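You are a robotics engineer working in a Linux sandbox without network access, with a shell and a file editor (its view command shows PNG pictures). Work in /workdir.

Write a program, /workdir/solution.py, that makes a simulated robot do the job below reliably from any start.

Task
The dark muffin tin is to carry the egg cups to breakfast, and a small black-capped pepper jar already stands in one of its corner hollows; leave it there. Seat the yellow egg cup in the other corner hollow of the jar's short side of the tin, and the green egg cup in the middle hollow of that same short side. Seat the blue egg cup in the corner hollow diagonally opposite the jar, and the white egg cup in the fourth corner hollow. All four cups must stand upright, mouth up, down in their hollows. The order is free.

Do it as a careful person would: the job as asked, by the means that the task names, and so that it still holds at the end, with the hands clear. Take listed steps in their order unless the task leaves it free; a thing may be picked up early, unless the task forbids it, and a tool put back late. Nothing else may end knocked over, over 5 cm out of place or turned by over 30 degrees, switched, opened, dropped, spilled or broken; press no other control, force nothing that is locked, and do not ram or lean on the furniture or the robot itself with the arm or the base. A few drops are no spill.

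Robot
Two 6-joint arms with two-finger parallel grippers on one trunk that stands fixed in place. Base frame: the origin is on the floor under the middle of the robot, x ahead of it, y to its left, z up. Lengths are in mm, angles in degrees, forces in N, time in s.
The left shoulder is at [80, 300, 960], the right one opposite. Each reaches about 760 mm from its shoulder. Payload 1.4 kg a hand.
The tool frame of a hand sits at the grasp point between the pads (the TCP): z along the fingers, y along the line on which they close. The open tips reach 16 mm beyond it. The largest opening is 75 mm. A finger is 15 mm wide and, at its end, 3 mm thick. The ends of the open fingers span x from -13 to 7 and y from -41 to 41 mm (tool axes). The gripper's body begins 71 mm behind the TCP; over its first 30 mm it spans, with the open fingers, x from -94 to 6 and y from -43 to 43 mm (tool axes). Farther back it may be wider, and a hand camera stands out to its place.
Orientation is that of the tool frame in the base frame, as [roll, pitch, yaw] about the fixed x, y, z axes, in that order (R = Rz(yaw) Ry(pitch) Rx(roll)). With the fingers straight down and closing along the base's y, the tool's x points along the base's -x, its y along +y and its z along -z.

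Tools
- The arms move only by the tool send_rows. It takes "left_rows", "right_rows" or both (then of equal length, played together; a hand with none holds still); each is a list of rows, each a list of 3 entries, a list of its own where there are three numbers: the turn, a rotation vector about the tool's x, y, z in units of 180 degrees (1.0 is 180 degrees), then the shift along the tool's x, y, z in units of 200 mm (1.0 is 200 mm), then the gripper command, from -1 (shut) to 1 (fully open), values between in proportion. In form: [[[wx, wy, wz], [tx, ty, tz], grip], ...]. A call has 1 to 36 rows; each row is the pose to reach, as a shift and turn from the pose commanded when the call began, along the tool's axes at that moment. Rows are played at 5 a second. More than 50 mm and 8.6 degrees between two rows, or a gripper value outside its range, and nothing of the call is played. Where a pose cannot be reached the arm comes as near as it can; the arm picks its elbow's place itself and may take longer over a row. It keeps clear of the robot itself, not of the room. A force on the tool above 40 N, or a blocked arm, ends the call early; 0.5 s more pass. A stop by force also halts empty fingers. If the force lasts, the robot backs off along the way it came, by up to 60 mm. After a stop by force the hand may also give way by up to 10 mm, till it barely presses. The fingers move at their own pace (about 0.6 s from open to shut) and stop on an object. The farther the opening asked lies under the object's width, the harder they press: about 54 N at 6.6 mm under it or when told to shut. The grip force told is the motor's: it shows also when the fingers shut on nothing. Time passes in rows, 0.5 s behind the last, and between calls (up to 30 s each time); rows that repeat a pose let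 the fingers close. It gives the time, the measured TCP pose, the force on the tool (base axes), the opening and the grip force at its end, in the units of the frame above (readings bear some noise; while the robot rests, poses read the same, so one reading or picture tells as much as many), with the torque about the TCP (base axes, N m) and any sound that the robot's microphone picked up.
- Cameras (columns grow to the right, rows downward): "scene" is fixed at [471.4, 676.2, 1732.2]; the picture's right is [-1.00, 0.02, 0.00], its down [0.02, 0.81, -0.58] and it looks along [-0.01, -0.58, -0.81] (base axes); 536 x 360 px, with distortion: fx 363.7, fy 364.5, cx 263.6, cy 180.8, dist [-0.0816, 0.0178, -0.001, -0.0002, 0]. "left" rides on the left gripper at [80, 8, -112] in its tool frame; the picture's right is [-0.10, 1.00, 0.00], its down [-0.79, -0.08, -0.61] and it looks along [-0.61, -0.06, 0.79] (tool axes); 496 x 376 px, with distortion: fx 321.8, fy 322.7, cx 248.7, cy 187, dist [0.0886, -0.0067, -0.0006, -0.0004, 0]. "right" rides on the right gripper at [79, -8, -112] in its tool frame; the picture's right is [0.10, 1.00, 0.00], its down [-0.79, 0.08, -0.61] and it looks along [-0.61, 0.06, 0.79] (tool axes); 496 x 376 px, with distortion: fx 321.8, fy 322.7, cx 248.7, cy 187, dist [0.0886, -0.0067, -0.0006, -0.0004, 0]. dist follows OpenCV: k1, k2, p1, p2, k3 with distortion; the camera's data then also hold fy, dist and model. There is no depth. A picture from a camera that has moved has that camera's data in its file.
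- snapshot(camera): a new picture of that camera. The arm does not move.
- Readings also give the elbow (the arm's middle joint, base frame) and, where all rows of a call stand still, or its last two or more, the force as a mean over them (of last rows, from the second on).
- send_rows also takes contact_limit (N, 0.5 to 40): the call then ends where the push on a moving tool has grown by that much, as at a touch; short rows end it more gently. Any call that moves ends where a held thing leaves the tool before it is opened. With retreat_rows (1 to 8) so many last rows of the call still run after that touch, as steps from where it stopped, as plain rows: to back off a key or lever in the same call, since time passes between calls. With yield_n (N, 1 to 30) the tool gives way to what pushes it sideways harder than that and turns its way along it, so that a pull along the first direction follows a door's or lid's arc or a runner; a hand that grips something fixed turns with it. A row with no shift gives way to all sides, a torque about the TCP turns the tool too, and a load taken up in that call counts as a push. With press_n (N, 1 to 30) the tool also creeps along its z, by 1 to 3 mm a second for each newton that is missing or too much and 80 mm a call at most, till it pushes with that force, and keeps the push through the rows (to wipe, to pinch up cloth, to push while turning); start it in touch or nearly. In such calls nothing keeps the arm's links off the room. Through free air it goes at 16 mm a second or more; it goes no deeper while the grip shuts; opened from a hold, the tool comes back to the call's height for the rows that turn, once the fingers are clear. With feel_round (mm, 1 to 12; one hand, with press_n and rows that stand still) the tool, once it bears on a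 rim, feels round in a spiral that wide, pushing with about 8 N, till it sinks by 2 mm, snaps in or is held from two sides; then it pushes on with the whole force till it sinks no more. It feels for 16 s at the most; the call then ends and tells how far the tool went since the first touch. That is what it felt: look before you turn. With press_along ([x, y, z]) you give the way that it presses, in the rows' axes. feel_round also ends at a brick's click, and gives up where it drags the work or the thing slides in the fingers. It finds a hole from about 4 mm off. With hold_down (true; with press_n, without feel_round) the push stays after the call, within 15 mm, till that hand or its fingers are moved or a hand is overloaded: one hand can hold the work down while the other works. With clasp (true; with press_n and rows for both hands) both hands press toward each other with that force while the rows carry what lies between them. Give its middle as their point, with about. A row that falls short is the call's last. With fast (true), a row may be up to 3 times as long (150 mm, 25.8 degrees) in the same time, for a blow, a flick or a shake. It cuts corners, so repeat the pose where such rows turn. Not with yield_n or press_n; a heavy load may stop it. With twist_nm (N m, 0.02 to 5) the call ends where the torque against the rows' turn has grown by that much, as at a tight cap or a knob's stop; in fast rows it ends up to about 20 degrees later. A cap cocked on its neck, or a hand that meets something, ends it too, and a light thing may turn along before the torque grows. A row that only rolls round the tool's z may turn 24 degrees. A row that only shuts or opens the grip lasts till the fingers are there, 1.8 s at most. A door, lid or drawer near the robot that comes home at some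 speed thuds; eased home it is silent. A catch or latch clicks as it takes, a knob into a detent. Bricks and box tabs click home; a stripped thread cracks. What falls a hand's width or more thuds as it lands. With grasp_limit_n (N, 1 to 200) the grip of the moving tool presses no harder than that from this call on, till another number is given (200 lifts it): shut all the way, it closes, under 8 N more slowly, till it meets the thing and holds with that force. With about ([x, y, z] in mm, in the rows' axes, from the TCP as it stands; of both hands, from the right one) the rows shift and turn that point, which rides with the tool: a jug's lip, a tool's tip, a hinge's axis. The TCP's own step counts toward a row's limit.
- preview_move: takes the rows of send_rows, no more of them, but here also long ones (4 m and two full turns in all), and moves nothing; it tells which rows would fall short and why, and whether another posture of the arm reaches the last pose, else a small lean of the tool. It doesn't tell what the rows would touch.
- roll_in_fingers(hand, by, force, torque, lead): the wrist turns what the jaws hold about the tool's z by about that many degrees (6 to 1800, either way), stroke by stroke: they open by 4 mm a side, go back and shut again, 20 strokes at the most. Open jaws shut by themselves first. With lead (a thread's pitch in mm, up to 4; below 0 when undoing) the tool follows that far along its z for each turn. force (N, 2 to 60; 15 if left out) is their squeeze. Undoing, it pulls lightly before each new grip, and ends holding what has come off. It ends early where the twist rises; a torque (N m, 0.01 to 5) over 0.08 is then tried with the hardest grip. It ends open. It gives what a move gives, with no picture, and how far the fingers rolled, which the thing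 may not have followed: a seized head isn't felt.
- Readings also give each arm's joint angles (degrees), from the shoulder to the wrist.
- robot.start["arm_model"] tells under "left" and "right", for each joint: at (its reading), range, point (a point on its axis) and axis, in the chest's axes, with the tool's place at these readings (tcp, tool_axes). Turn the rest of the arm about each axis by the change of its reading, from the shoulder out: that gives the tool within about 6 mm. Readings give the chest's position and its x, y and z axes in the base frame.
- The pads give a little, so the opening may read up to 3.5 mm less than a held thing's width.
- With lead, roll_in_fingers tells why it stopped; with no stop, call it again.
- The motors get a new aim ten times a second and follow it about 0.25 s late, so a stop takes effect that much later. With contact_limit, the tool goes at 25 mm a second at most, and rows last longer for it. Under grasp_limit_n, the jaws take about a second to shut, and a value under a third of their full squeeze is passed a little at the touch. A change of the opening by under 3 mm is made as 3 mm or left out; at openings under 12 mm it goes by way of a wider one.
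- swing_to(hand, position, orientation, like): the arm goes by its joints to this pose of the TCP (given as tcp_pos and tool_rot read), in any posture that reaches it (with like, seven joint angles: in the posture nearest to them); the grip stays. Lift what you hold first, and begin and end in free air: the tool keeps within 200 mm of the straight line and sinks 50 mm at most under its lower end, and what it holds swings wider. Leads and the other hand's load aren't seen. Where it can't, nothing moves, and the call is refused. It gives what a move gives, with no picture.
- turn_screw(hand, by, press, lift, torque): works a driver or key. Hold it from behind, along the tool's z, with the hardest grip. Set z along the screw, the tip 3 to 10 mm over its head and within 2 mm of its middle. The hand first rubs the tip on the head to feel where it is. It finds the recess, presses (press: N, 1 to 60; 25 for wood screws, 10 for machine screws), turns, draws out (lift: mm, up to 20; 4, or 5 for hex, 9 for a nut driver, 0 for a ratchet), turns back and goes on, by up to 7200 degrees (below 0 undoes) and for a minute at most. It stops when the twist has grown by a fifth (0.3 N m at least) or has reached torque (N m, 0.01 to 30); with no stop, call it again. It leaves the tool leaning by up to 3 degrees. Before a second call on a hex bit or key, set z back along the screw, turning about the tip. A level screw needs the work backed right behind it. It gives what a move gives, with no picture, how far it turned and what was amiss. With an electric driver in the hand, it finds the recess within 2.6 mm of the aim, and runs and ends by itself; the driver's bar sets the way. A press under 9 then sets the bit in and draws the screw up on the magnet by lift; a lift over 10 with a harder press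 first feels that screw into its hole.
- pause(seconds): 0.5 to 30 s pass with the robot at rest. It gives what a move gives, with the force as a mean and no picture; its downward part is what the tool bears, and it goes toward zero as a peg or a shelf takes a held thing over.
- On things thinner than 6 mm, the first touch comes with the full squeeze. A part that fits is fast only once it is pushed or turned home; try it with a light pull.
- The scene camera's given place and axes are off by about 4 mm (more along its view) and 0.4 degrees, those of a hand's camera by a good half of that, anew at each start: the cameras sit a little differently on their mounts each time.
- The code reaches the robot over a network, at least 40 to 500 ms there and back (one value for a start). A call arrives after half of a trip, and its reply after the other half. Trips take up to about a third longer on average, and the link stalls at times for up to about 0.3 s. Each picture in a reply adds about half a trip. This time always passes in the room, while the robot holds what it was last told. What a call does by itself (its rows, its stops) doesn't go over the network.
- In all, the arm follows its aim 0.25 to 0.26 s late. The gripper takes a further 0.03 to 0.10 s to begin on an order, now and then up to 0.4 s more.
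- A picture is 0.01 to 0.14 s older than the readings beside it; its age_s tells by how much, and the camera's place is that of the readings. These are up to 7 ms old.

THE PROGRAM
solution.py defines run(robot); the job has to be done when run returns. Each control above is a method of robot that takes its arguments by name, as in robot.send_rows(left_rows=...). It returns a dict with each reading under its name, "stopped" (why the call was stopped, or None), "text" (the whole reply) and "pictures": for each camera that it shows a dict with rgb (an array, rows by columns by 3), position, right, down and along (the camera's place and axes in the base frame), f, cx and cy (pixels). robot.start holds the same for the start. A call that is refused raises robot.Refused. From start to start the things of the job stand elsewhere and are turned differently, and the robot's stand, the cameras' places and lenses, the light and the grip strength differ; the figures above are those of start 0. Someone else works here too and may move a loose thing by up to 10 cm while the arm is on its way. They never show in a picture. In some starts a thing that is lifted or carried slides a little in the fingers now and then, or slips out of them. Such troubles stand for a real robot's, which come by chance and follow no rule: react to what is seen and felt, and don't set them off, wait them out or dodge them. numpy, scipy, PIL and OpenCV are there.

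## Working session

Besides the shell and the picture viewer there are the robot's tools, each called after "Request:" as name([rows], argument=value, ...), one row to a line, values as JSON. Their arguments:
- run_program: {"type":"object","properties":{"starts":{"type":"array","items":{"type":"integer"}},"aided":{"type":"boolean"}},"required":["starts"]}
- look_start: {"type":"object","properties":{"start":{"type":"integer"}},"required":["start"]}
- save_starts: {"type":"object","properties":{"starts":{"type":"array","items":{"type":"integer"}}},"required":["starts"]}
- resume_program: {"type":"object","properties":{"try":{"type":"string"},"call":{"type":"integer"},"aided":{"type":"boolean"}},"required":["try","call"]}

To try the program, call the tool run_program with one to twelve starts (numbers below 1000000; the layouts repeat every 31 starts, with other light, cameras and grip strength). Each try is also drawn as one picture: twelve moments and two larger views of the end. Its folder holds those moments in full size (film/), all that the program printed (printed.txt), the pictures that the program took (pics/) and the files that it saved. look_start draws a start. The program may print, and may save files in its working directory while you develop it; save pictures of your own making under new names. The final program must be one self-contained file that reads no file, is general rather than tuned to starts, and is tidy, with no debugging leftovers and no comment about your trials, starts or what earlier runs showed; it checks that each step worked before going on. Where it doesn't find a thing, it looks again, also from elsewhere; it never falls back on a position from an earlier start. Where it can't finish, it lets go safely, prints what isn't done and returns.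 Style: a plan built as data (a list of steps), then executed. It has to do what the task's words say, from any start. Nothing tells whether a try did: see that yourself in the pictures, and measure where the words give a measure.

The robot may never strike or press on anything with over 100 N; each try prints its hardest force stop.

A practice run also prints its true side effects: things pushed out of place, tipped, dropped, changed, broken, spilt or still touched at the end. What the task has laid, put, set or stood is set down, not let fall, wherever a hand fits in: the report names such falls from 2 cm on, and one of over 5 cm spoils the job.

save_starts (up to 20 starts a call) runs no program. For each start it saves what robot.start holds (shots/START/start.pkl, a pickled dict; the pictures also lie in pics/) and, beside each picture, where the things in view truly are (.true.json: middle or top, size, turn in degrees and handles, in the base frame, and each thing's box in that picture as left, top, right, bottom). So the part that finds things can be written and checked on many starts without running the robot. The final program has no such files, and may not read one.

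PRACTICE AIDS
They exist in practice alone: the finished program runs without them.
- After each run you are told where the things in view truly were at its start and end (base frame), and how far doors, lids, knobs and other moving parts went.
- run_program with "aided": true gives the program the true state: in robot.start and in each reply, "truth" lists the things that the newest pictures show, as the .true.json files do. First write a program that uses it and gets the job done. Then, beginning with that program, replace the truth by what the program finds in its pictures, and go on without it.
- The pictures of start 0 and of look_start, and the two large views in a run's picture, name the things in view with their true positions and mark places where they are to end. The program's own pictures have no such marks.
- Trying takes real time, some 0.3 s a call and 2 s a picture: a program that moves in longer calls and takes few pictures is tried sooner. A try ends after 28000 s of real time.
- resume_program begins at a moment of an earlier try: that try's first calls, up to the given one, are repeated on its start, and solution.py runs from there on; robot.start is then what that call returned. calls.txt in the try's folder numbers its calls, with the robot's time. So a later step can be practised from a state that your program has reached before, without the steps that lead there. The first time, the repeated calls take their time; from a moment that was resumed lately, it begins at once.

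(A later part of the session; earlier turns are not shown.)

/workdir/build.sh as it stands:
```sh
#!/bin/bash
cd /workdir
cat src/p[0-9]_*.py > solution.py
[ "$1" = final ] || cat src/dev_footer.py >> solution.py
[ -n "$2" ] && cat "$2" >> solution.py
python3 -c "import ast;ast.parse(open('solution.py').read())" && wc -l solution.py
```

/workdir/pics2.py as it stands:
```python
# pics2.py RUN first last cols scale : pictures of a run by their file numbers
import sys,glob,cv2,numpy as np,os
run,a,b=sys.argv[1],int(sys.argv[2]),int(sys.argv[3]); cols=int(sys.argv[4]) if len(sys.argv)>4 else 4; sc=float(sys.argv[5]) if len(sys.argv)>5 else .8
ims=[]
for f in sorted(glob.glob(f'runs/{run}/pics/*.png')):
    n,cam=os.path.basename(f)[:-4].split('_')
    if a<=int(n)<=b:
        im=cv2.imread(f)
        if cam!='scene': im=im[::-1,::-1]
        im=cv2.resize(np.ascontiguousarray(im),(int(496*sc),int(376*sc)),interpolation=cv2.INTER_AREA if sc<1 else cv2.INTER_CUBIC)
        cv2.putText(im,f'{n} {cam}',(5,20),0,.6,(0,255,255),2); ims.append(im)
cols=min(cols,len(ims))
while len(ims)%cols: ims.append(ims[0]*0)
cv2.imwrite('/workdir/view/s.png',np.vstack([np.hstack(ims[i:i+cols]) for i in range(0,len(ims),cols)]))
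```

View /workdir/view/ends.png

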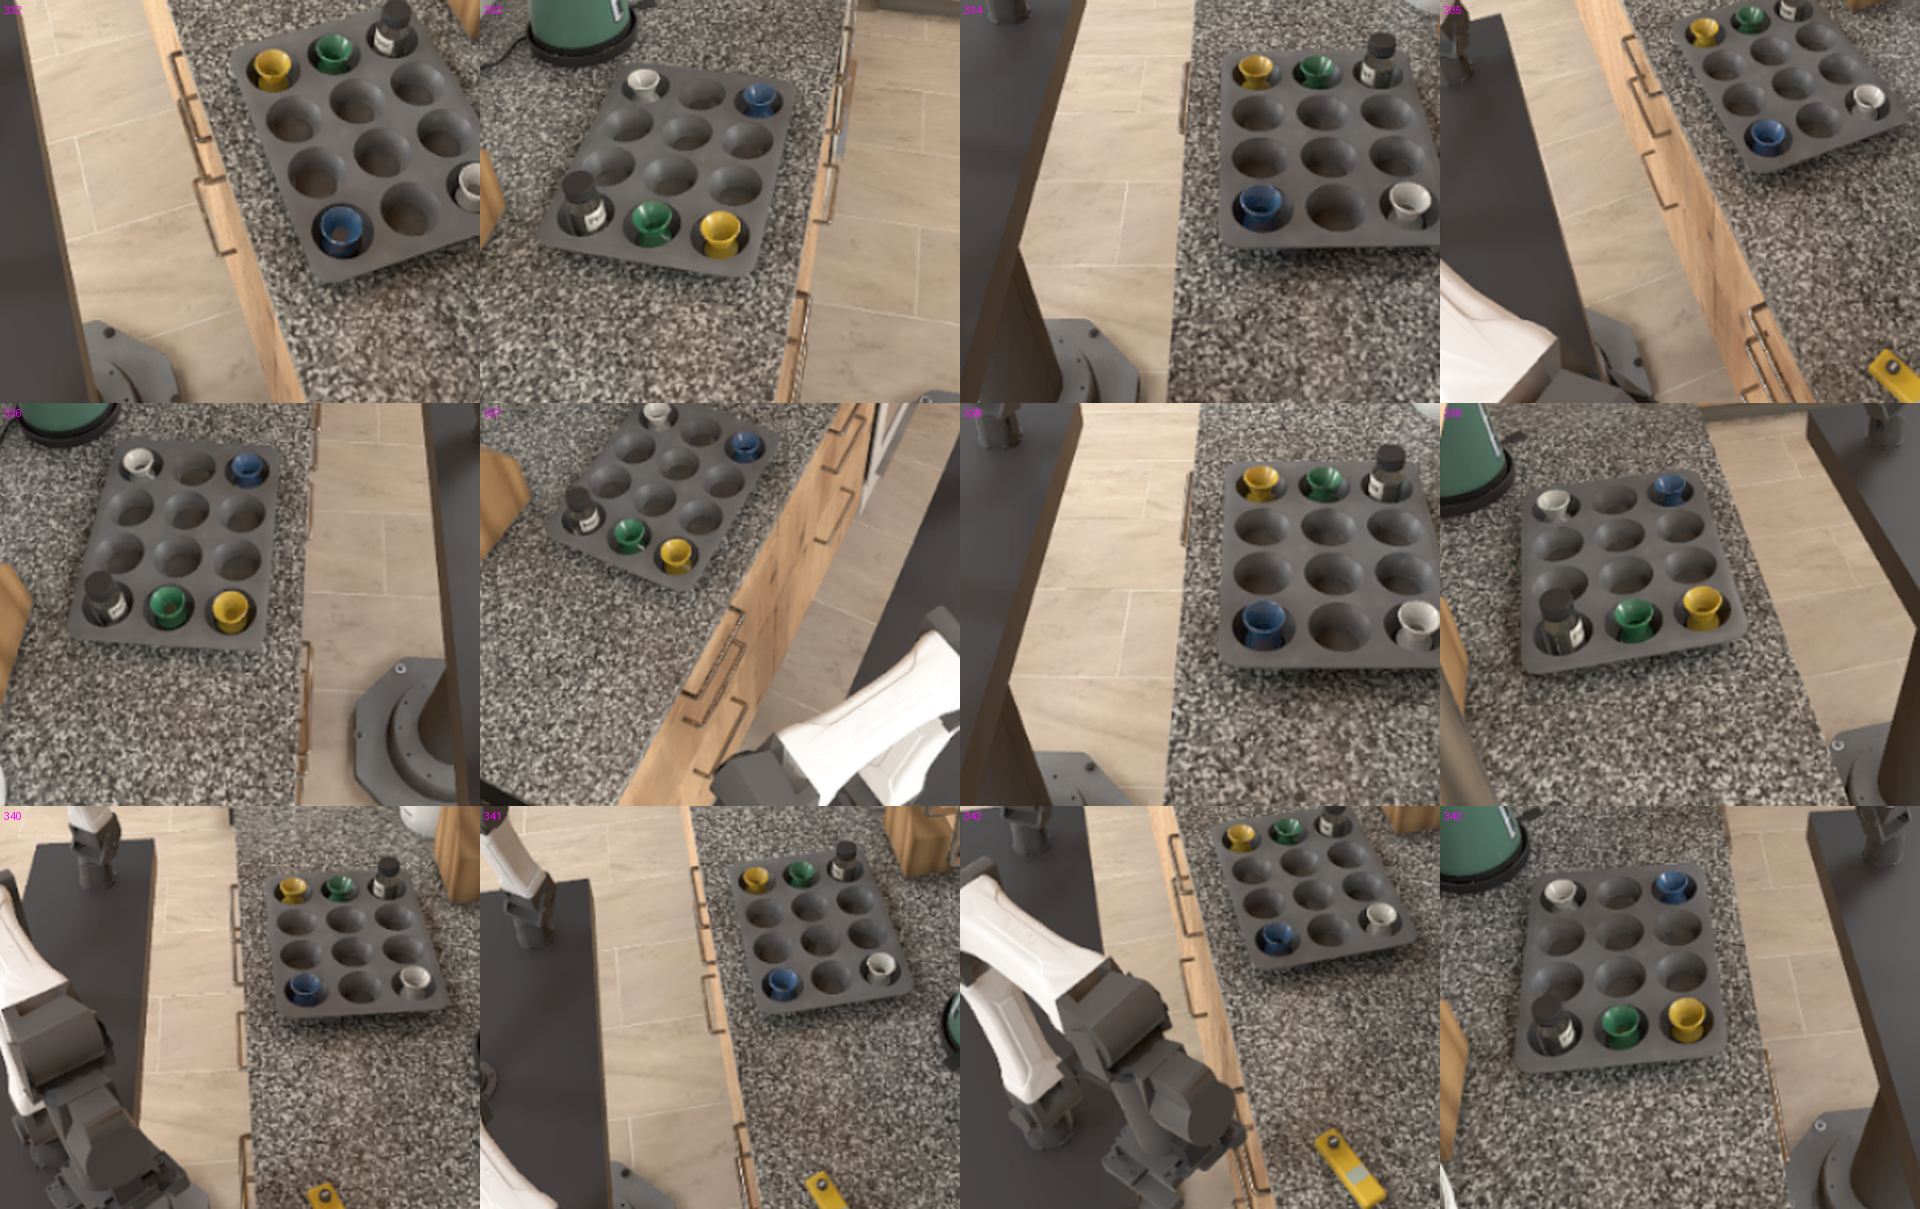

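```bash
cd /workdir && for s in 335 337 339 342; do echo "== $s"; ls runs/021_start$s/pics | tr '\n' ' ' | sed 's/.png//g'; echo; done; sed -n 1,3p runs/021_start335/calls.txt | cut -c1-250; awk 'NR>=68 && NR<=104' runs/021_start335/calls.txt | cut -c1-150
```

```text
== 335
000_left.json 000_left 000_right.json 000_right 000_scene.json 000_scene 004_scene.json 004_scene 006_left.json 006_left 010_left.json 010_left 014_left.json 014_left 016_left.json 016_left 019_left.json 019_left 024_left.json 024_left 027_left.json 027_left 032_left.json 032_left 037_left.json 037_left 041_left.json 041_left 044_left.json 044_left 046_left.json 046_left 048_left.json 048_left 052_left.json 052_left 055_left.json 055_left 058_left.json 058_left 063_left.json 063_left 067_right.json 067_right 071_right.json 071_right 073_right.json 073_right 076_right.json 076_right 080_right.json 080_right 083_right.json 083_right 086_right.json 086_right 094_right.json 094_right 098_right.json 098_right 100_right.json 100_right 103_right.json 103_right 107_right.json 107_right 114_right.json 114_right 117_right.json 117_right 119_right.json 119_right 121_right.json 121_right 126_right.json 126_right 128_right.json 128_right 130_right.json 130_right 135_right.json 135_right 137_scene.json 137_scene 140_right.json 140_right 145_left.json 145_left 
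== 337
000_left.json 000_left 000_right.json 000_right 000_scene.json 000_scene 004_scene.json 004_scene 006_left.json 006_left 009_left.json 009_left 013_left.json 013_left 015_left.json 015_left 017_left.json 017_left 023_left.json 023_left 026_left.json 026_left 029_left.json 029_left 034_left.json 034_left 038_left.json 038_left 040_left.json 040_left 043_left.json 043_left 045_left.json 045_left 049_left.json 049_left 051_left.json 051_left 054_left.json 054_left 058_left.json 058_left 062_right.json 062_right 066_right.json 066_right 070_right.json 070_right 072_right.json 072_right 076_right.json 076_right 078_right.json 078_right 081_right.json 081_right 086_right.json 086_right 089_right.json 089_right 092_right.json 092_right 094_right.json 094_right 100_right.json 100_right 102_right.json 102_right 105_right.json 105_right 107_right.json 107_right 112_right.json 112_right 114_right.json 114_right 118_right.json 118_right 122_right.json 122_right 125_scene.json 125_scene 128_right.json 128_right 133_left.json 133_left 
== 339
000_left.json 000_left 000_right.json 000_right 000_scene.json 000_scene 004_scene.json 004_scene 006_left.json 006_left 009_left.json 009_left 013_left.json 013_left 015_left.json 015_left 017_left.json 017_left 021_left.json 021_left 023_left.json 023_left 027_left.json 027_left 032_left.json 032_left 036_left.json 036_left 038_left.json 038_left 041_left.json 041_left 043_left.json 043_left 047_left.json 047_left 050_left.json 050_left 052_left.json 052_left 057_left.json 057_left 061_right.json 061_right 065_right.json 065_right 068_right.json 068_right 070_right.json 070_right 073_right.json 073_right 075_right.json 075_right 077_right.json 077_right 081_right.json 081_right 084_right.json 084_right 086_right.json 086_right 091_right.json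 091_right 095_right.json 095_right 097_right.json 097_right 099_right.json 099_right 103_right.json 103_right 106_right.json 106_right 109_right.json 109_right 111_right.json 111_right 116_right.json 116_right 118_scene.json 118_scene 121_right.json 121_right 126_left.json 126_left 
== 342
000_left.json 000_left 000_right.json 000_right 000_scene.json 000_scene 004_scene.json 004_scene 006_left.json 006_left 007_scene.json 007_scene 010_left.json 010_left 014_left.json 014_left 016_left.json 016_left 018_left.json 018_left 022_left.json 022_left 025_left.json 025_left 027_left.json 027_left 032_left.json 032_left 035_scene.json 035_scene 039_left.json 039_left 041_left.json 041_left 045_left.json 045_left 047_left.json 047_left 050_left.json 050_left 054_left.json 054_left 057_left.json 057_left 060_left.json 060_left 065_left.json 065_left 069_right.json 069_right 072_right.json 072_right 075_right.json 075_right 077_right.json 077_right 081_right.json 081_right 083_right.json 083_right 087_right.json 087_right 095_right.json 095_right 098_right.json 098_right 102_right.json 102_right 107_right.json 107_right 112_right.json 112_right 116_right.json 116_right 119_right.json 119_right 122_right.json 122_right 126_right.json 126_right 129_scene.json 129_scene 132_right.json 132_right 137_left.json 137_left 
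1 4.3 s send_rows
2 8.8 s send_rows
3 9.2 s snapshot
68 132.8 s send_rows
69 134.2 s send_rows
70 135.6 s send_rows
71 137.1 s send_rows
72 138.3 s send_rows
73 140.3 s send_rows
74 140.6 s snapshot
75 146.8 s send_rows
76 148.0 s send_rows
77 148.3 s snapshot
78 152.4 s send_rows
79 152.7 s snapshot
80 154.8 s send_rows
81 155.1 s snapshot
82 157.1 s send_rows
83 158.5 s send_rows
84 159.9 s send_rows
85 160.2 s snapshot
86 163.0 s send_rows
87 165.9 s send_rows
88 167.5 s send_rows
89 170.0 s send_rows
90 171.4 s send_rows
91 171.8 s snapshot
92 175.8 s send_rows
93 176.1 s snapshot
94 178.3 s send_rows
95 178.6 s snapshot
96 180.5 s send_rows
97 180.8 s snapshot
98 183.6 s send_rows
99 185.4 s send_rows
100 186.8 s send_rows
101 187.1 s snapshot
102 191.4 s send_rows
103 191.7 s snapshot
104 194.0 s send_rows
```

```bash
cd /workdir && python pics2.py 021_start335 94 135 5 0.7 && cp view/s.png view/a.png && python pics2.py 021_start337 89 122 5 0.7 && cp view/s.png view/b.png && python pics2.py 021_start339 61 91 5 0.7 && cp view/s.png view/c.png && python pics2.py 021_start342 4 47 5 0.7 && cp view/s.png view/d.png
```

```text
(no output)
```

View /workdir/view/a.png

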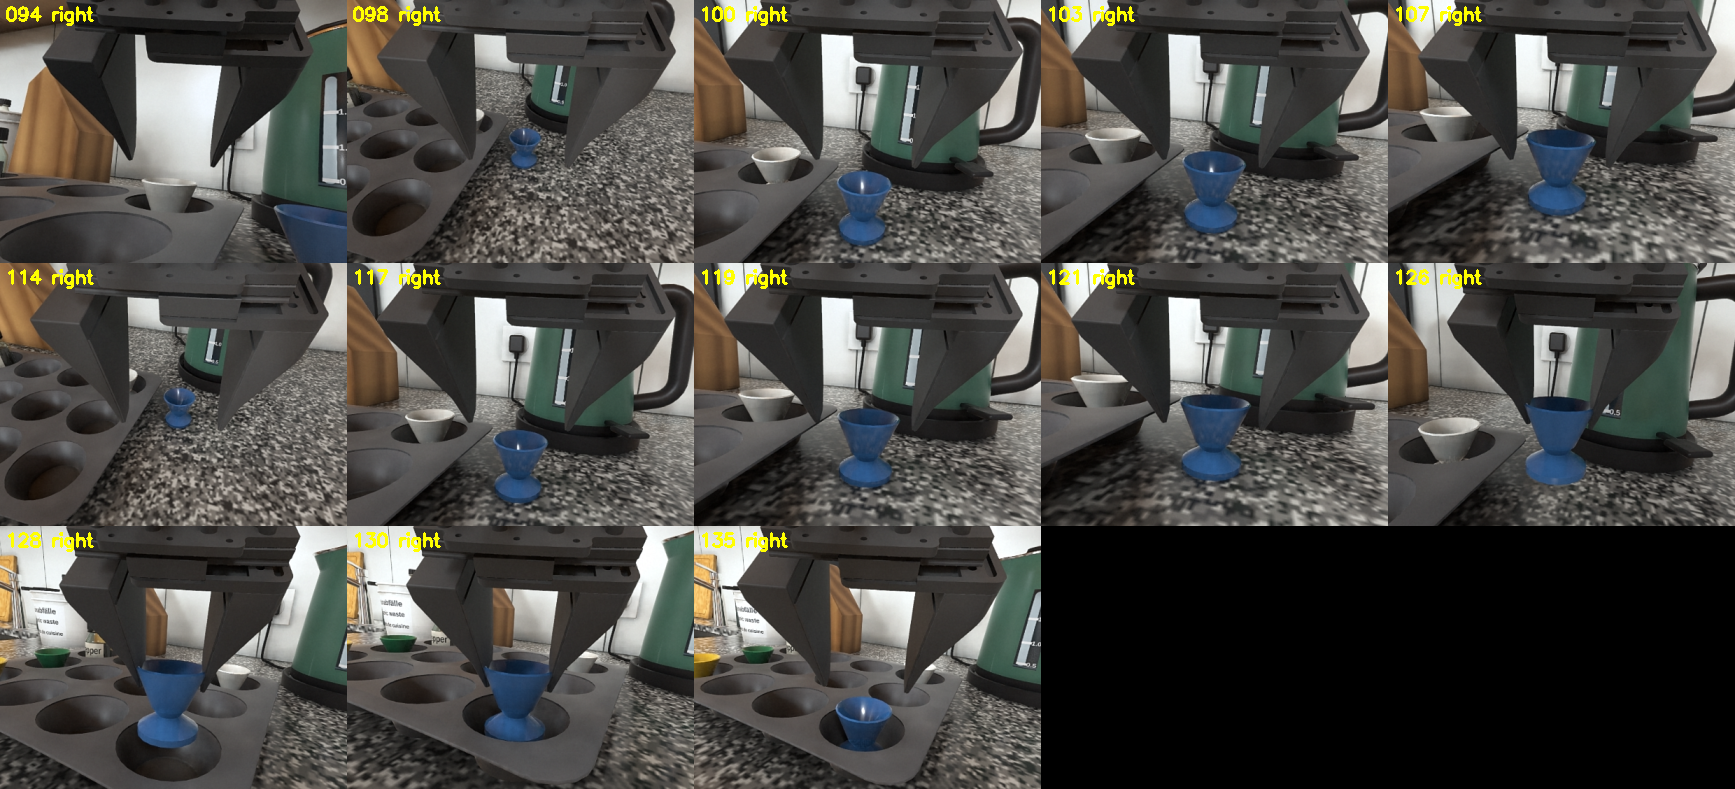

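View /workdir/view/b.png

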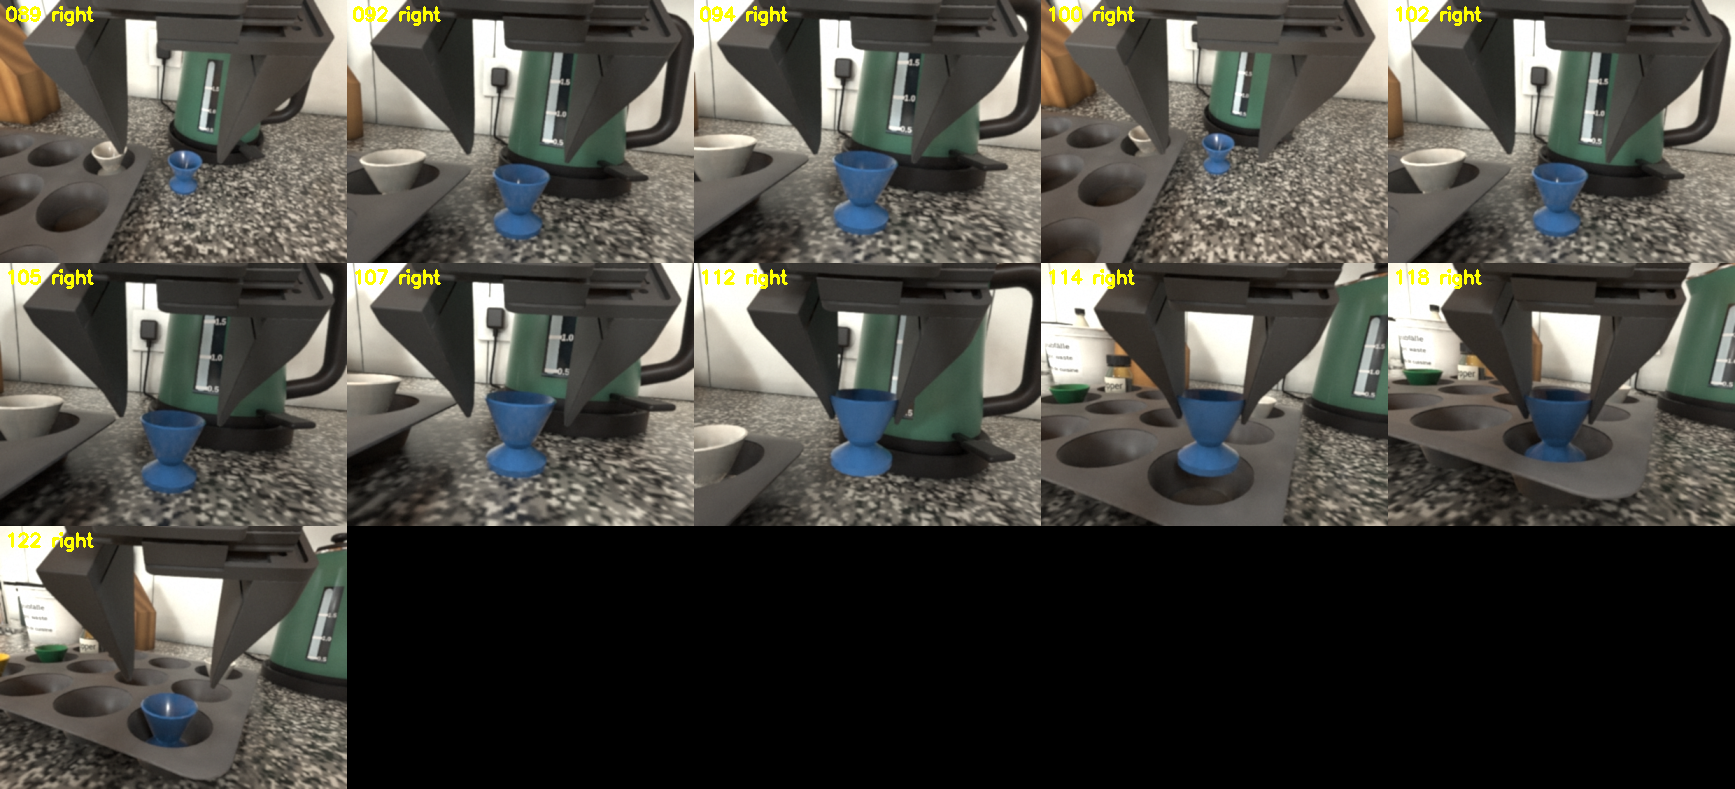

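View /workdir/view/c.png

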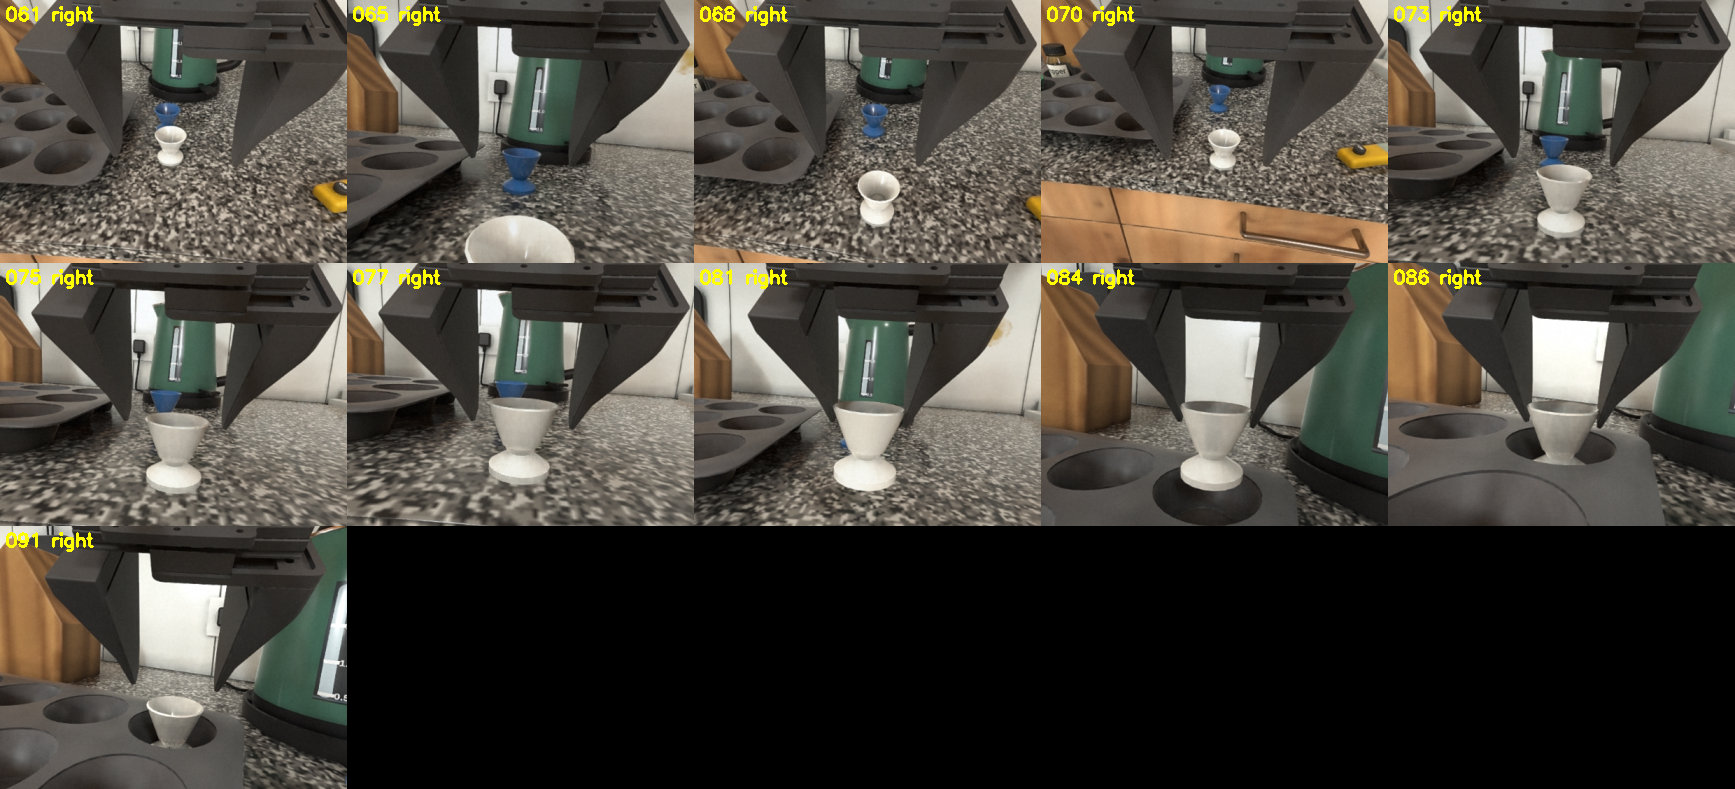

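View /workdir/view/d.png

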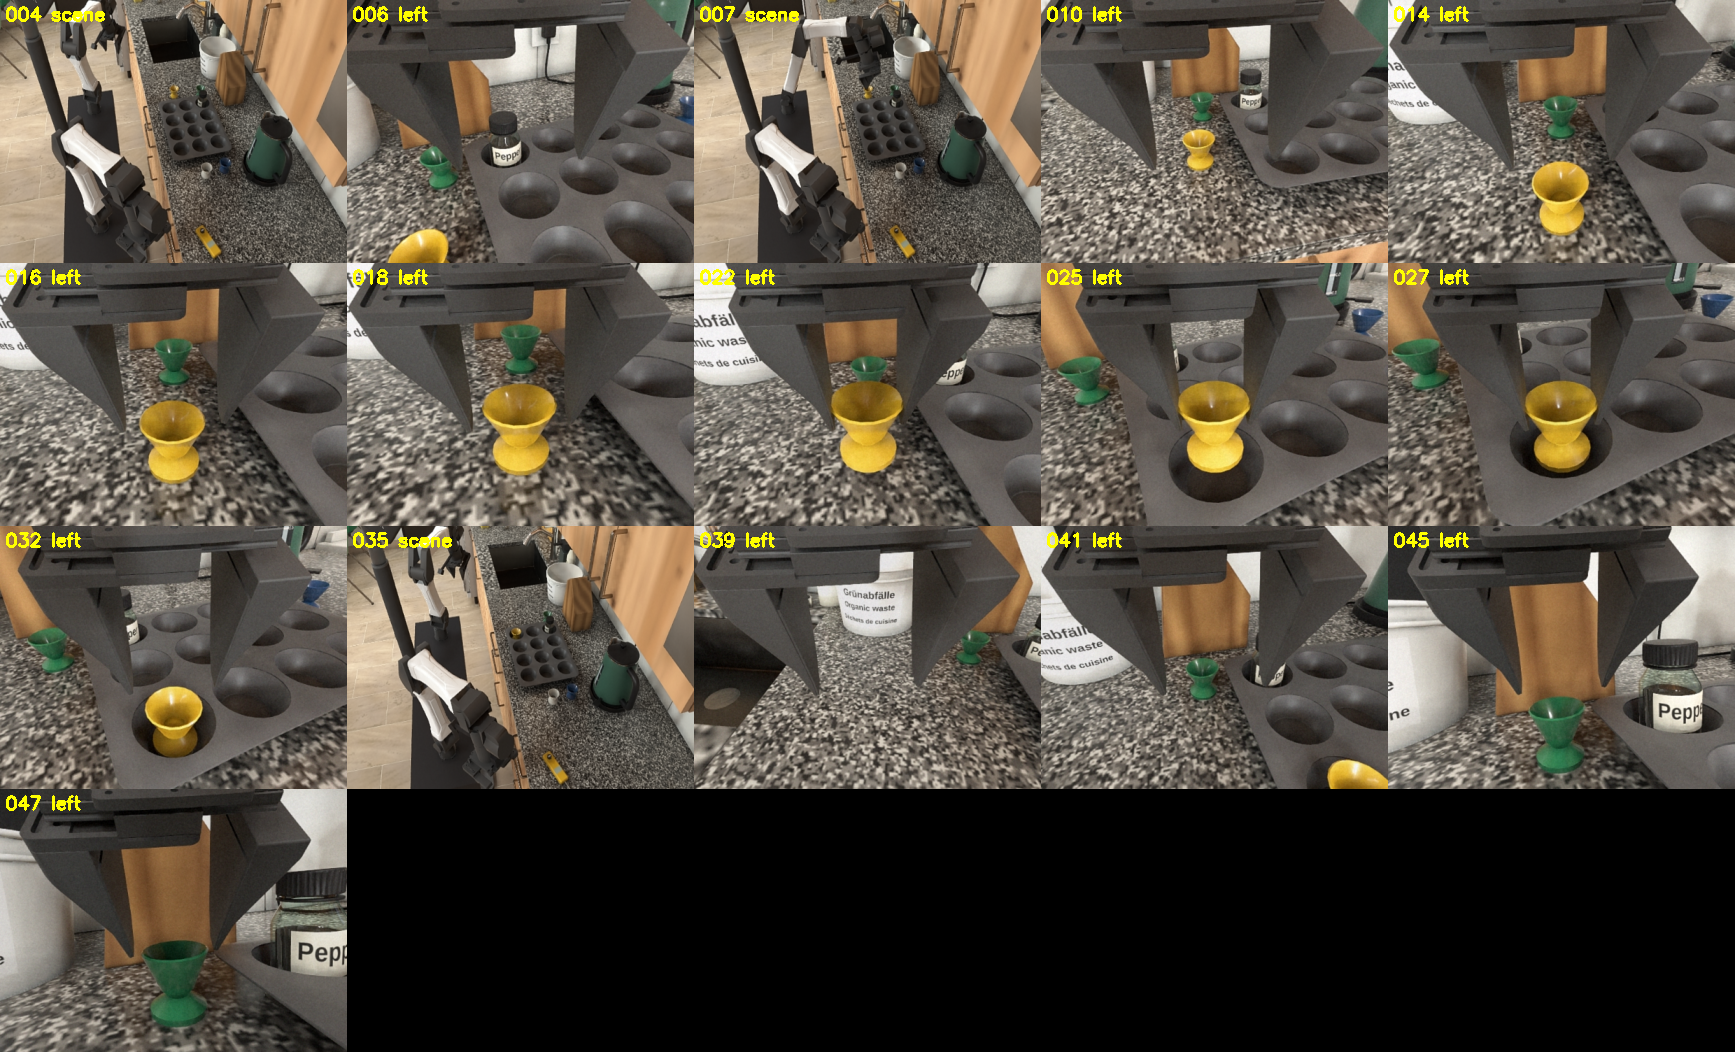

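```bash
cd /workdir && ./build.sh dev
```

```text
1695 solution.py
```

Request:
run_program(starts=[337,327], aided=true)

```text
start 337: the program ran to its end; ended at 161 s after 97 calls; force stops 0; side effects: none; picture: runs/022_start337/film.png
truly, at the start (base frame, mm): egg cup middle [443.0, -249.0, 917.0], turned 126.0 degrees; muffin tin top [643.0, -140.0, 899.0], turned -90.0 degrees; egg cup middle [607.0, 215.0, 917.0], turned 22.0 degrees; muffin tin top [560.0, 100.0, 899.0], turned -90.0 degrees; egg cup middle [527.0, 222.0, 917.0], turned -177.0 degrees; muffin tin top [477.0, 100.0, 899.0], turned -90.0 degrees; egg cup middle [652.0, -245.0, 917.0], turned 121.0 degrees; muffin tin top [477.0, -140.0, 899.0], turned -90.0 degrees; probe thermometer middle [502.0, -581.0, 904.0], turned -160.0 degrees; top utensil drawer middle [595.0, -405.0, 796.0], slid to 0.0 (shut 0.0, open 410.0); top cutlery drawer middle [595.0, 175.0, 796.0], slid to 0.0 (shut 0.0, open 410.0); muffin tin middle [560.0, -20.0, 911.0], turned -90.0 degrees; pepper jar middle [643.0, 100.0, 941.0], turned -90.0 degrees; kettle switch middle [703.0, -338.0, 933.0], turned to 0.0 degrees (shut 0.0, open 14.0); middle utensil drawer middle [570.0, -405.0, 588.0], slid to 0.0 (shut 0.0, open 410.0); middle cutlery drawer middle [570.0, 175.0, 588.0], slid to 0.0 (shut 0.0, open 410.0)
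truly, at the end (base frame, mm): egg cup middle [645.0, -138.0, 921.0], turned 132.0 degrees; muffin tin top [643.0, -140.0, 899.0], turned -90.0 degrees; egg cup middle [558.0, 100.0, 921.0], turned 12.0 degrees; muffin tin top [560.0, 100.0, 899.0], turned -90.0 degrees; egg cup middle [477.0, 99.0, 921.0], turned 166.0 degrees; muffin tin top [476.0, 100.0, 899.0], turned -90.0 degrees; egg cup middle [476.0, -139.0, 921.0], turned 137.0 degrees; muffin tin top [477.0, -140.0, 899.0], turned -90.0 degrees; thermometer button middle [466.0, -482.0, 917.0], slid to -0.0 (shut 0.0, open 5.0); probe thermometer middle [502.0, -581.0, 904.0], turned -160.0 degrees; cooker front left knob middle [380.0, -770.0, 857.0], turned to 180.0 degrees (shut 180.0, open 0.0)
truly, parts that move: top utensil drawer slides from 0 (shut) to 410 (open) mm: 0 at the start, 0 to 0 on the way, 0 at the end; top cutlery drawer slides from 0 (shut) to 410 (open) mm: 0 at the start, 0 to 0 on the way, 0 at the end; kettle switch turns from 0 (shut) to 14 (open) degrees: 0 at the start, 0 to 0 on the way, 0 at the end; middle utensil drawer slides from 0 (shut) to 410 (open) mm: 0 at the start, 0 to 0 on the way, 0 at the end; middle cutlery drawer slides from 0 (shut) to 410 (open) mm: 0 at the start, 0 to 0 on the way, 0 at the end; cooker front left knob turns from 180 (shut) to 0 (open) degrees: 180 at the start, 180 to 180 on the way, 180 at the end; compost bucket handle turns from 0 (shut) to 170 (open) degrees: -0 at the start, -0 to -0 on the way, -0 at the end; kettle lid turns from 0 (shut) to 82 (open) degrees: -0 at the start, -0 to -0 on the way, -0 at the end
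[97] All four cups are seated.

start 327: the program ran to its end; ended at 236 s after 125 calls; force stops 0; side effects: none; picture: runs/022_start327/film.png
truly, at the start (base frame, mm): egg cup middle [453.0, -237.0, 917.0], turned -159.0 degrees; muffin tin top [643.0, -140.0, 899.0], turned -90.0 degrees; egg cup middle [631.0, 208.0, 917.0], turned -72.0 degrees; muffin tin top [560.0, 100.0, 899.0], turned -90.0 degrees; egg cup middle [543.0, 234.0, 917.0], turned 178.0 degrees; muffin tin top [477.0, 100.0, 899.0], turned -90.0 degrees; egg cup middle [673.0, -243.0, 917.0], turned -178.0 degrees; muffin tin top [477.0, -140.0, 899.0], turned -90.0 degrees; probe thermometer middle [502.0, -581.0, 904.0], turned -160.0 degrees; top utensil drawer middle [595.0, -405.0, 796.0], slid to 0.0 (shut 0.0, open 410.0); top cutlery drawer middle [595.0, 175.0, 796.0], slid to 0.0 (shut 0.0, open 410.0); muffin tin middle [560.0, -20.0, 911.0], turned -90.0 degrees; pepper jar middle [643.0, 100.0, 941.0], turned -90.0 degrees; kettle switch middle [703.0, -338.0, 933.0], turned to 0.0 degrees (shut 0.0, open 14.0); middle utensil drawer middle [570.0, -405.0, 588.0], slid to 0.0 (shut 0.0, open 410.0); middle cutlery drawer middle [570.0, 175.0, 588.0], slid to 0.0 (shut 0.0, open 410.0)
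truly, at the end (base frame, mm): egg cup middle [645.0, -139.0, 921.0], turned -162.0 degrees; muffin tin top [643.0, -140.0, 899.0], turned -90.0 degrees; egg cup middle [558.0, 100.0, 921.0], turned -81.0 degrees; muffin tin top [560.0, 100.0, 899.0], turned -90.0 degrees; egg cup middle [476.0, 99.0, 921.0], turned -145.0 degrees; muffin tin top [477.0, 100.0, 899.0], turned -90.0 degrees; egg cup middle [474.0, -140.0, 921.0], turned -162.0 degrees; muffin tin top [476.0, -140.0, 899.0], turned -90.0 degrees; thermometer button middle [466.0, -482.0, 917.0], slid to -0.0 (shut 0.0, open 5.0); probe thermometer middle [502.0, -581.0, 904.0], turned -160.0 degrees; cooker front left knob middle [380.0, -770.0, 857.0], turned to 180.0 degrees (shut 180.0, open 0.0)
truly, parts that move: top utensil drawer slides from 0 (shut) to 410 (open) mm: 0 at the start, 0 to 0 on the way, 0 at the end; top cutlery drawer slides from 0 (shut) to 410 (open) mm: 0 at the start, 0 to 0 on the way, 0 at the end; kettle switch turns from 0 (shut) to 14 (open) degrees: 0 at the start, 0 to 0 on the way, 0 at the end; middle utensil drawer slides from 0 (shut) to 410 (open) mm: 0 at the start, 0 to 0 on the way, 0 at the end; middle cutlery drawer slides from 0 (shut) to 410 (open) mm: 0 at the start, 0 to 0 on the way, 0 at the end; cooker front left knob turns from 180 (shut) to 0 (open) degrees: 180 at the start, 180 to 180 on the way, 180 at the end; compost bucket handle turns from 0 (shut) to 170 (open) degrees: -0 at the start, -0 to -0 on the way, -0 at the end; kettle lid turns from 0 (shut) to 82 (open) degrees: -0 at the start, -0 to -0 on the way, -0 at the end
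[18] seat the yellow cup: the left arm stopped in row 7 (left hand): the held thing left the tool; the commanded pose is now the measured one
[125] All four cups are seated.
```

```bash
cd /workdir && ./build.sh final && cmp solution.py solution_v021.py && grep -n PRINT runs/022_*/debug.txt
```

```text
1636 solution.py
runs/022_start327/debug.txt:30:[18 t37] PRINT seat the yellow cup: the left arm stopped in row 7 (left hand): the held thing left the tool; the commanded pose is now the measured one
runs/022_start327/debug.txt:173:[125 t236] PRINT All four cups are seated.
runs/022_start337/debug.txt:143:[97 t161] PRINT All four cups are seated.
```

```bash
cd /workdir && awk -F'[][ ]' '$2>=70 && $2<=90' runs/022_start337/debug.txt | grep -v " match " | cut -c1-230; echo; awk -F'[][ ]' '$2>=12 && $2<=22' runs/022_start327/debug.txt | grep -v " match " | cut -c1-230; grep -h "GRIP\|SET" runs/022_start327/debug.txt | cut -c1-140
```

```text
[70 t111]   sight blue True [ 657.6 -245.9  914.5] lean 0 score 0.98 true [652.0, -245.0, 917.0] tilt 0 err [ 5.6 -0.9 -2.5] 
[70 t111] GRIP right cost 2.6 pitch 42.0 open 62.0 joints [ 5.2 47.8 41.1 49.1 -0.2 -0.1]
[71 t115] play r 6 tool [ 618.7 -247.3  976.2] p 42.6 lag [ 1.  -3.2 -7.8] w 61.9 F [2.4, -0.3, 2.4] 0.0 miss [2.  2.1 1. ]
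[72 t115]   sight blue True [ 655.9 -247.9  918.4] lean 0 score 0.99 true [652.0, -245.0, 917.0] tilt 0 err [ 3.9 -2.9  1.4] 
[73 t117] play r 4 tool [ 638.5 -248.8  958.3] p 42.7 lag [ 4.7 -2.8 -2.2] w 61.9 F [-11.5, -1.1, -2.0] 0.2 miss [1.7 0.7 3.8]
[74 t117]   sight blue True [ 656.  -248.2  918.5] lean 0 score 0.98 true [652.0, -245.0, 917.0] tilt 0 err [ 4.  -3.2  1.5] 
[75 t119] play r 4 tool [ 652.6 -248.   940.7] p 42.5 lag [ 3.3 -2.2 -3.8] w 61.9 F [-8.3, -0.3, -1.5] 0.0 miss [1.  0.5 2.4]
[76 t119]   sight blue True [ 656.3 -248.1  918.6] lean 0 score 0.98 true [652.0, -245.0, 917.0] tilt 0 err [ 4.3 -3.1  1.6] 
[77 t121] play r 2 tool [ 653.  -248.2  940.5] p 42.6 lag [ 2.9 -2.  -3.6] w 39.4 F [-6.4, -0.5, -0.3] 24.0
[78 t122] play r 5 tool [ 651.9 -248.6  978.5] p 41.9 lag [ 1.6 -1.8 -1.5] w 39.4 F [-5.3, -0.4, -2.1] 23.5 miss [-1.1 -0.4 -3.4]
[79 t122]   held score 0.96 rim [-1.8  0.3  3.7] axis 40.2 0.0 lean 2 foot off seat [ 176.4 -106.8   34.8] true [650.0, -245.0, 955.0] tilt 1 err [ 6.3 -2.7  0.8]
[79 t122] SET True cost 0.6 lean 0 [ 480.5 -140.8  921. ] joints [20.8 13.1 91.  35.7 -0.5 -0.7]
[80 t127] play r 16 tool [ 476.7 -141.8  980.3] p 40.1 lag [0.5 1.5 6.5] w 39.4 F [4.5, 1.8, 1.2] 23.2 miss [-0.4  0.6 -2.4]
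[81 t127]   held score 0.98 rim [-1.9  0.4  3.5] axis 42.0 -0.6 lean 2 foot off seat [-1.  -2.1 36.1] true [475.0, -143.0, 957.0] tilt 2 err [4.6 0.1 0. ]
[82 t129] play r 6 tool [ 475.7 -141.1  960.5] p 41.8 lag [1.2 0.5 3.4] w 39.4 F [2.9, 0.1, 0.4] 23.5 miss [-0.7  1.4  2.2]
[83 t129]   held score 0.95 rim [-1.9  0.7  4.1] axis 39.6 -0.2 lean 2 foot off seat [ 1.   2.  16.6] true [475.0, -140.0, 938.0] tilt 1 err [ 5.   1.1 -0.4]
[84 t131] play r 5 tool [ 477.6 -142.9  943. ] p 40.5 lag [ 0.2 -0.1 -6.7] w 39.4 F [-0.7, 0.6, 3.3] 23.4 miss [ 1.3  0.  -0. ]
[85 t133] play r 2 tool [ 477.9 -142.6  941.9] p 40.4 lag [-0.1 -0.4 -5.6] w 51.3 F [-3.3, -0.8, 0.5] 0.0
[86 t134] play r 6 tool [ 443.8 -154.5  982.8] p 40.1 lag [-3.2  0.3  1.6] w 51.3 F [2.8, 0.7, -0.4] 0.0 miss [-0.6  0.1 -1. ]
[87 t134]   sight blue True [ 479.8 -140.8  921. ] lean 0 score 0.98 true [476.0, -139.0, 921.0] tilt 0 err [ 3.8 -1.8  0. ] seated
[88 t139] play r 18 tool [ 191.8 -490.6 1039.5] p 17.7 lag [ 1.  -0.5  0.7] w 51.3 F [0.9, 1.1, -1.2] 0.1 miss [-0.1 -2.1 -0.5]
[90 t144] play r 17 tool [ 422.6 -186.6 1040.5] p 18.1 lag [ 0.1  3.5 -1.3] w 51.3 F [-4.1, -1.5, -2.3] 0.0 miss [0.5 0.  0.5]

[12 t26]   sight yellow True [545.2 234.6 916. ] lean 0 score 0.94 true [543.0, 234.0, 917.0] tilt 0 err [ 2.2  0.6 -1. ] 
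[13 t28] play l 4 tool [540.7 234.3 937.8] p 27.5 lag [ 0.1 -0.8 -8. ] w 62.0 F [0.0, 0.8, 1.9] 0.1 miss [ 0.1 -0.6  0.9]
[14 t28]   sight yellow True [545.2 235.  916.5] lean 0 score 0.94 true [543.0, 234.0, 917.0] tilt 0 err [ 2.2  1.  -0.5] 
[15 t31] play l 2 tool [541.8 234.6 934.9] p 27.3 lag [-0.7 -0.8 -4.9] w 39.1 F [-2.3, 2.4, 0.5] 20.8
[16 t33] play l 5 tool [539.1 234.9 977.4] p 26.2 lag [ 1.7 -1.  -1.9] w 39.1 F [-6.8, 1.8, -3.0] 21.7 miss [-2.7  0.3 -3.7]
[17 t33]   held score 0.91 rim [-2.9 -0.3 -1.9] axis 24.2 0.1 lean 2 foot off seat [ 65.5 132.2  37.2] true [539.0, 234.0, 958.0] tilt 1 err [2.5 1.5 0.2]
[17 t33] SET True cost 1.7 lean 0 [476.7 103.3 921. ] joints [-25.3  29.2  64.1  62.5   0.1   0.2]
[18 t37] PRINT seat the yellow cup: the left arm stopped in row 7 (left hand): the held thing left the tool; the commanded pose is now the measured one
[19 t38] play l 2 tool [487.2 153.3 987.6] p 25.4 lag [-0.2 -0.2  0. ] w 51.4 F [-1.4, 0.4, 0.1] 0.0
[20 t40] play l 8 tool [ 348.9  200.3 1038.9] p 18.3 lag [-4.7  0.2  1.8] w 51.4 F [3.3, -1.1, 2.2] 0.0 miss [ 1.6 -0.8 -1.1]
[21 t42] play l 2 tool [ 348.1  200.8 1039.1] p 18.1 lag [-3.9 -0.3  1.6] w 62.4 F [3.7, -0.9, 1.9] 0.1
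[22 t42]   sight yellow True [563.4 253.6 912.9] lean 90 score 0.83 true [555.0, 251.0, 915.0] tilt 90 err [ 8.4  2.6 -2.1] 
[7 t18] GRIP left cost 1.5 pitch 27.0 open 62.0 joints [-7.4 32.8 59.5 60.8  1.   2.2]
[17 t33] SET True cost 1.7 lean 0 [476.7 103.3 921. ] joints [-25.3  29.2  64.1  62.5   0.1   0.2]
[24 t46] GRIP left cost 19.3 pitch 31.8 open 52.0 joints [  9.9  45.7  49.9  69.8 -28.6  64.6]
[36 t69] SET True cost 3.8 lean 8 [481.8 101.  923.6] joints [-25.    6.7 113.6  -2.4  -0.3   1.9]
[50 t93] GRIP left cost 2.8 pitch 44.9 open 62.0 joints [-9.3 43.4 49.8 41.9 -0.3 -0.6]
[60 t108] SET True cost 0.7 lean 0 [573.4  96.  921. ] joints [-22.1  32.9  65.7  36.4   1.8   1.2]
[71 t128] GRIP right cost 3.4 pitch 48.0 open 62.0 joints [  8.5  -0.8 112.8  20.    1.1   1. ]
[82 t152] SET True cost 1.5 lean 0 [ 649.7 -145.8  921. ] joints [14.5 45.3 47.5 40.   0.6  0.4]
[96 t179] GRIP right cost 2.9 pitch 48.0 open 62.0 joints [ 4.8 48.  43.7 40.3  0.2  0.1]
[105 t192] SET True cost 0.8 lean 0 [ 483.5 -143.3  921. ] joints [20.   9.5 99.5 24.4  0.5 -0.4]
```

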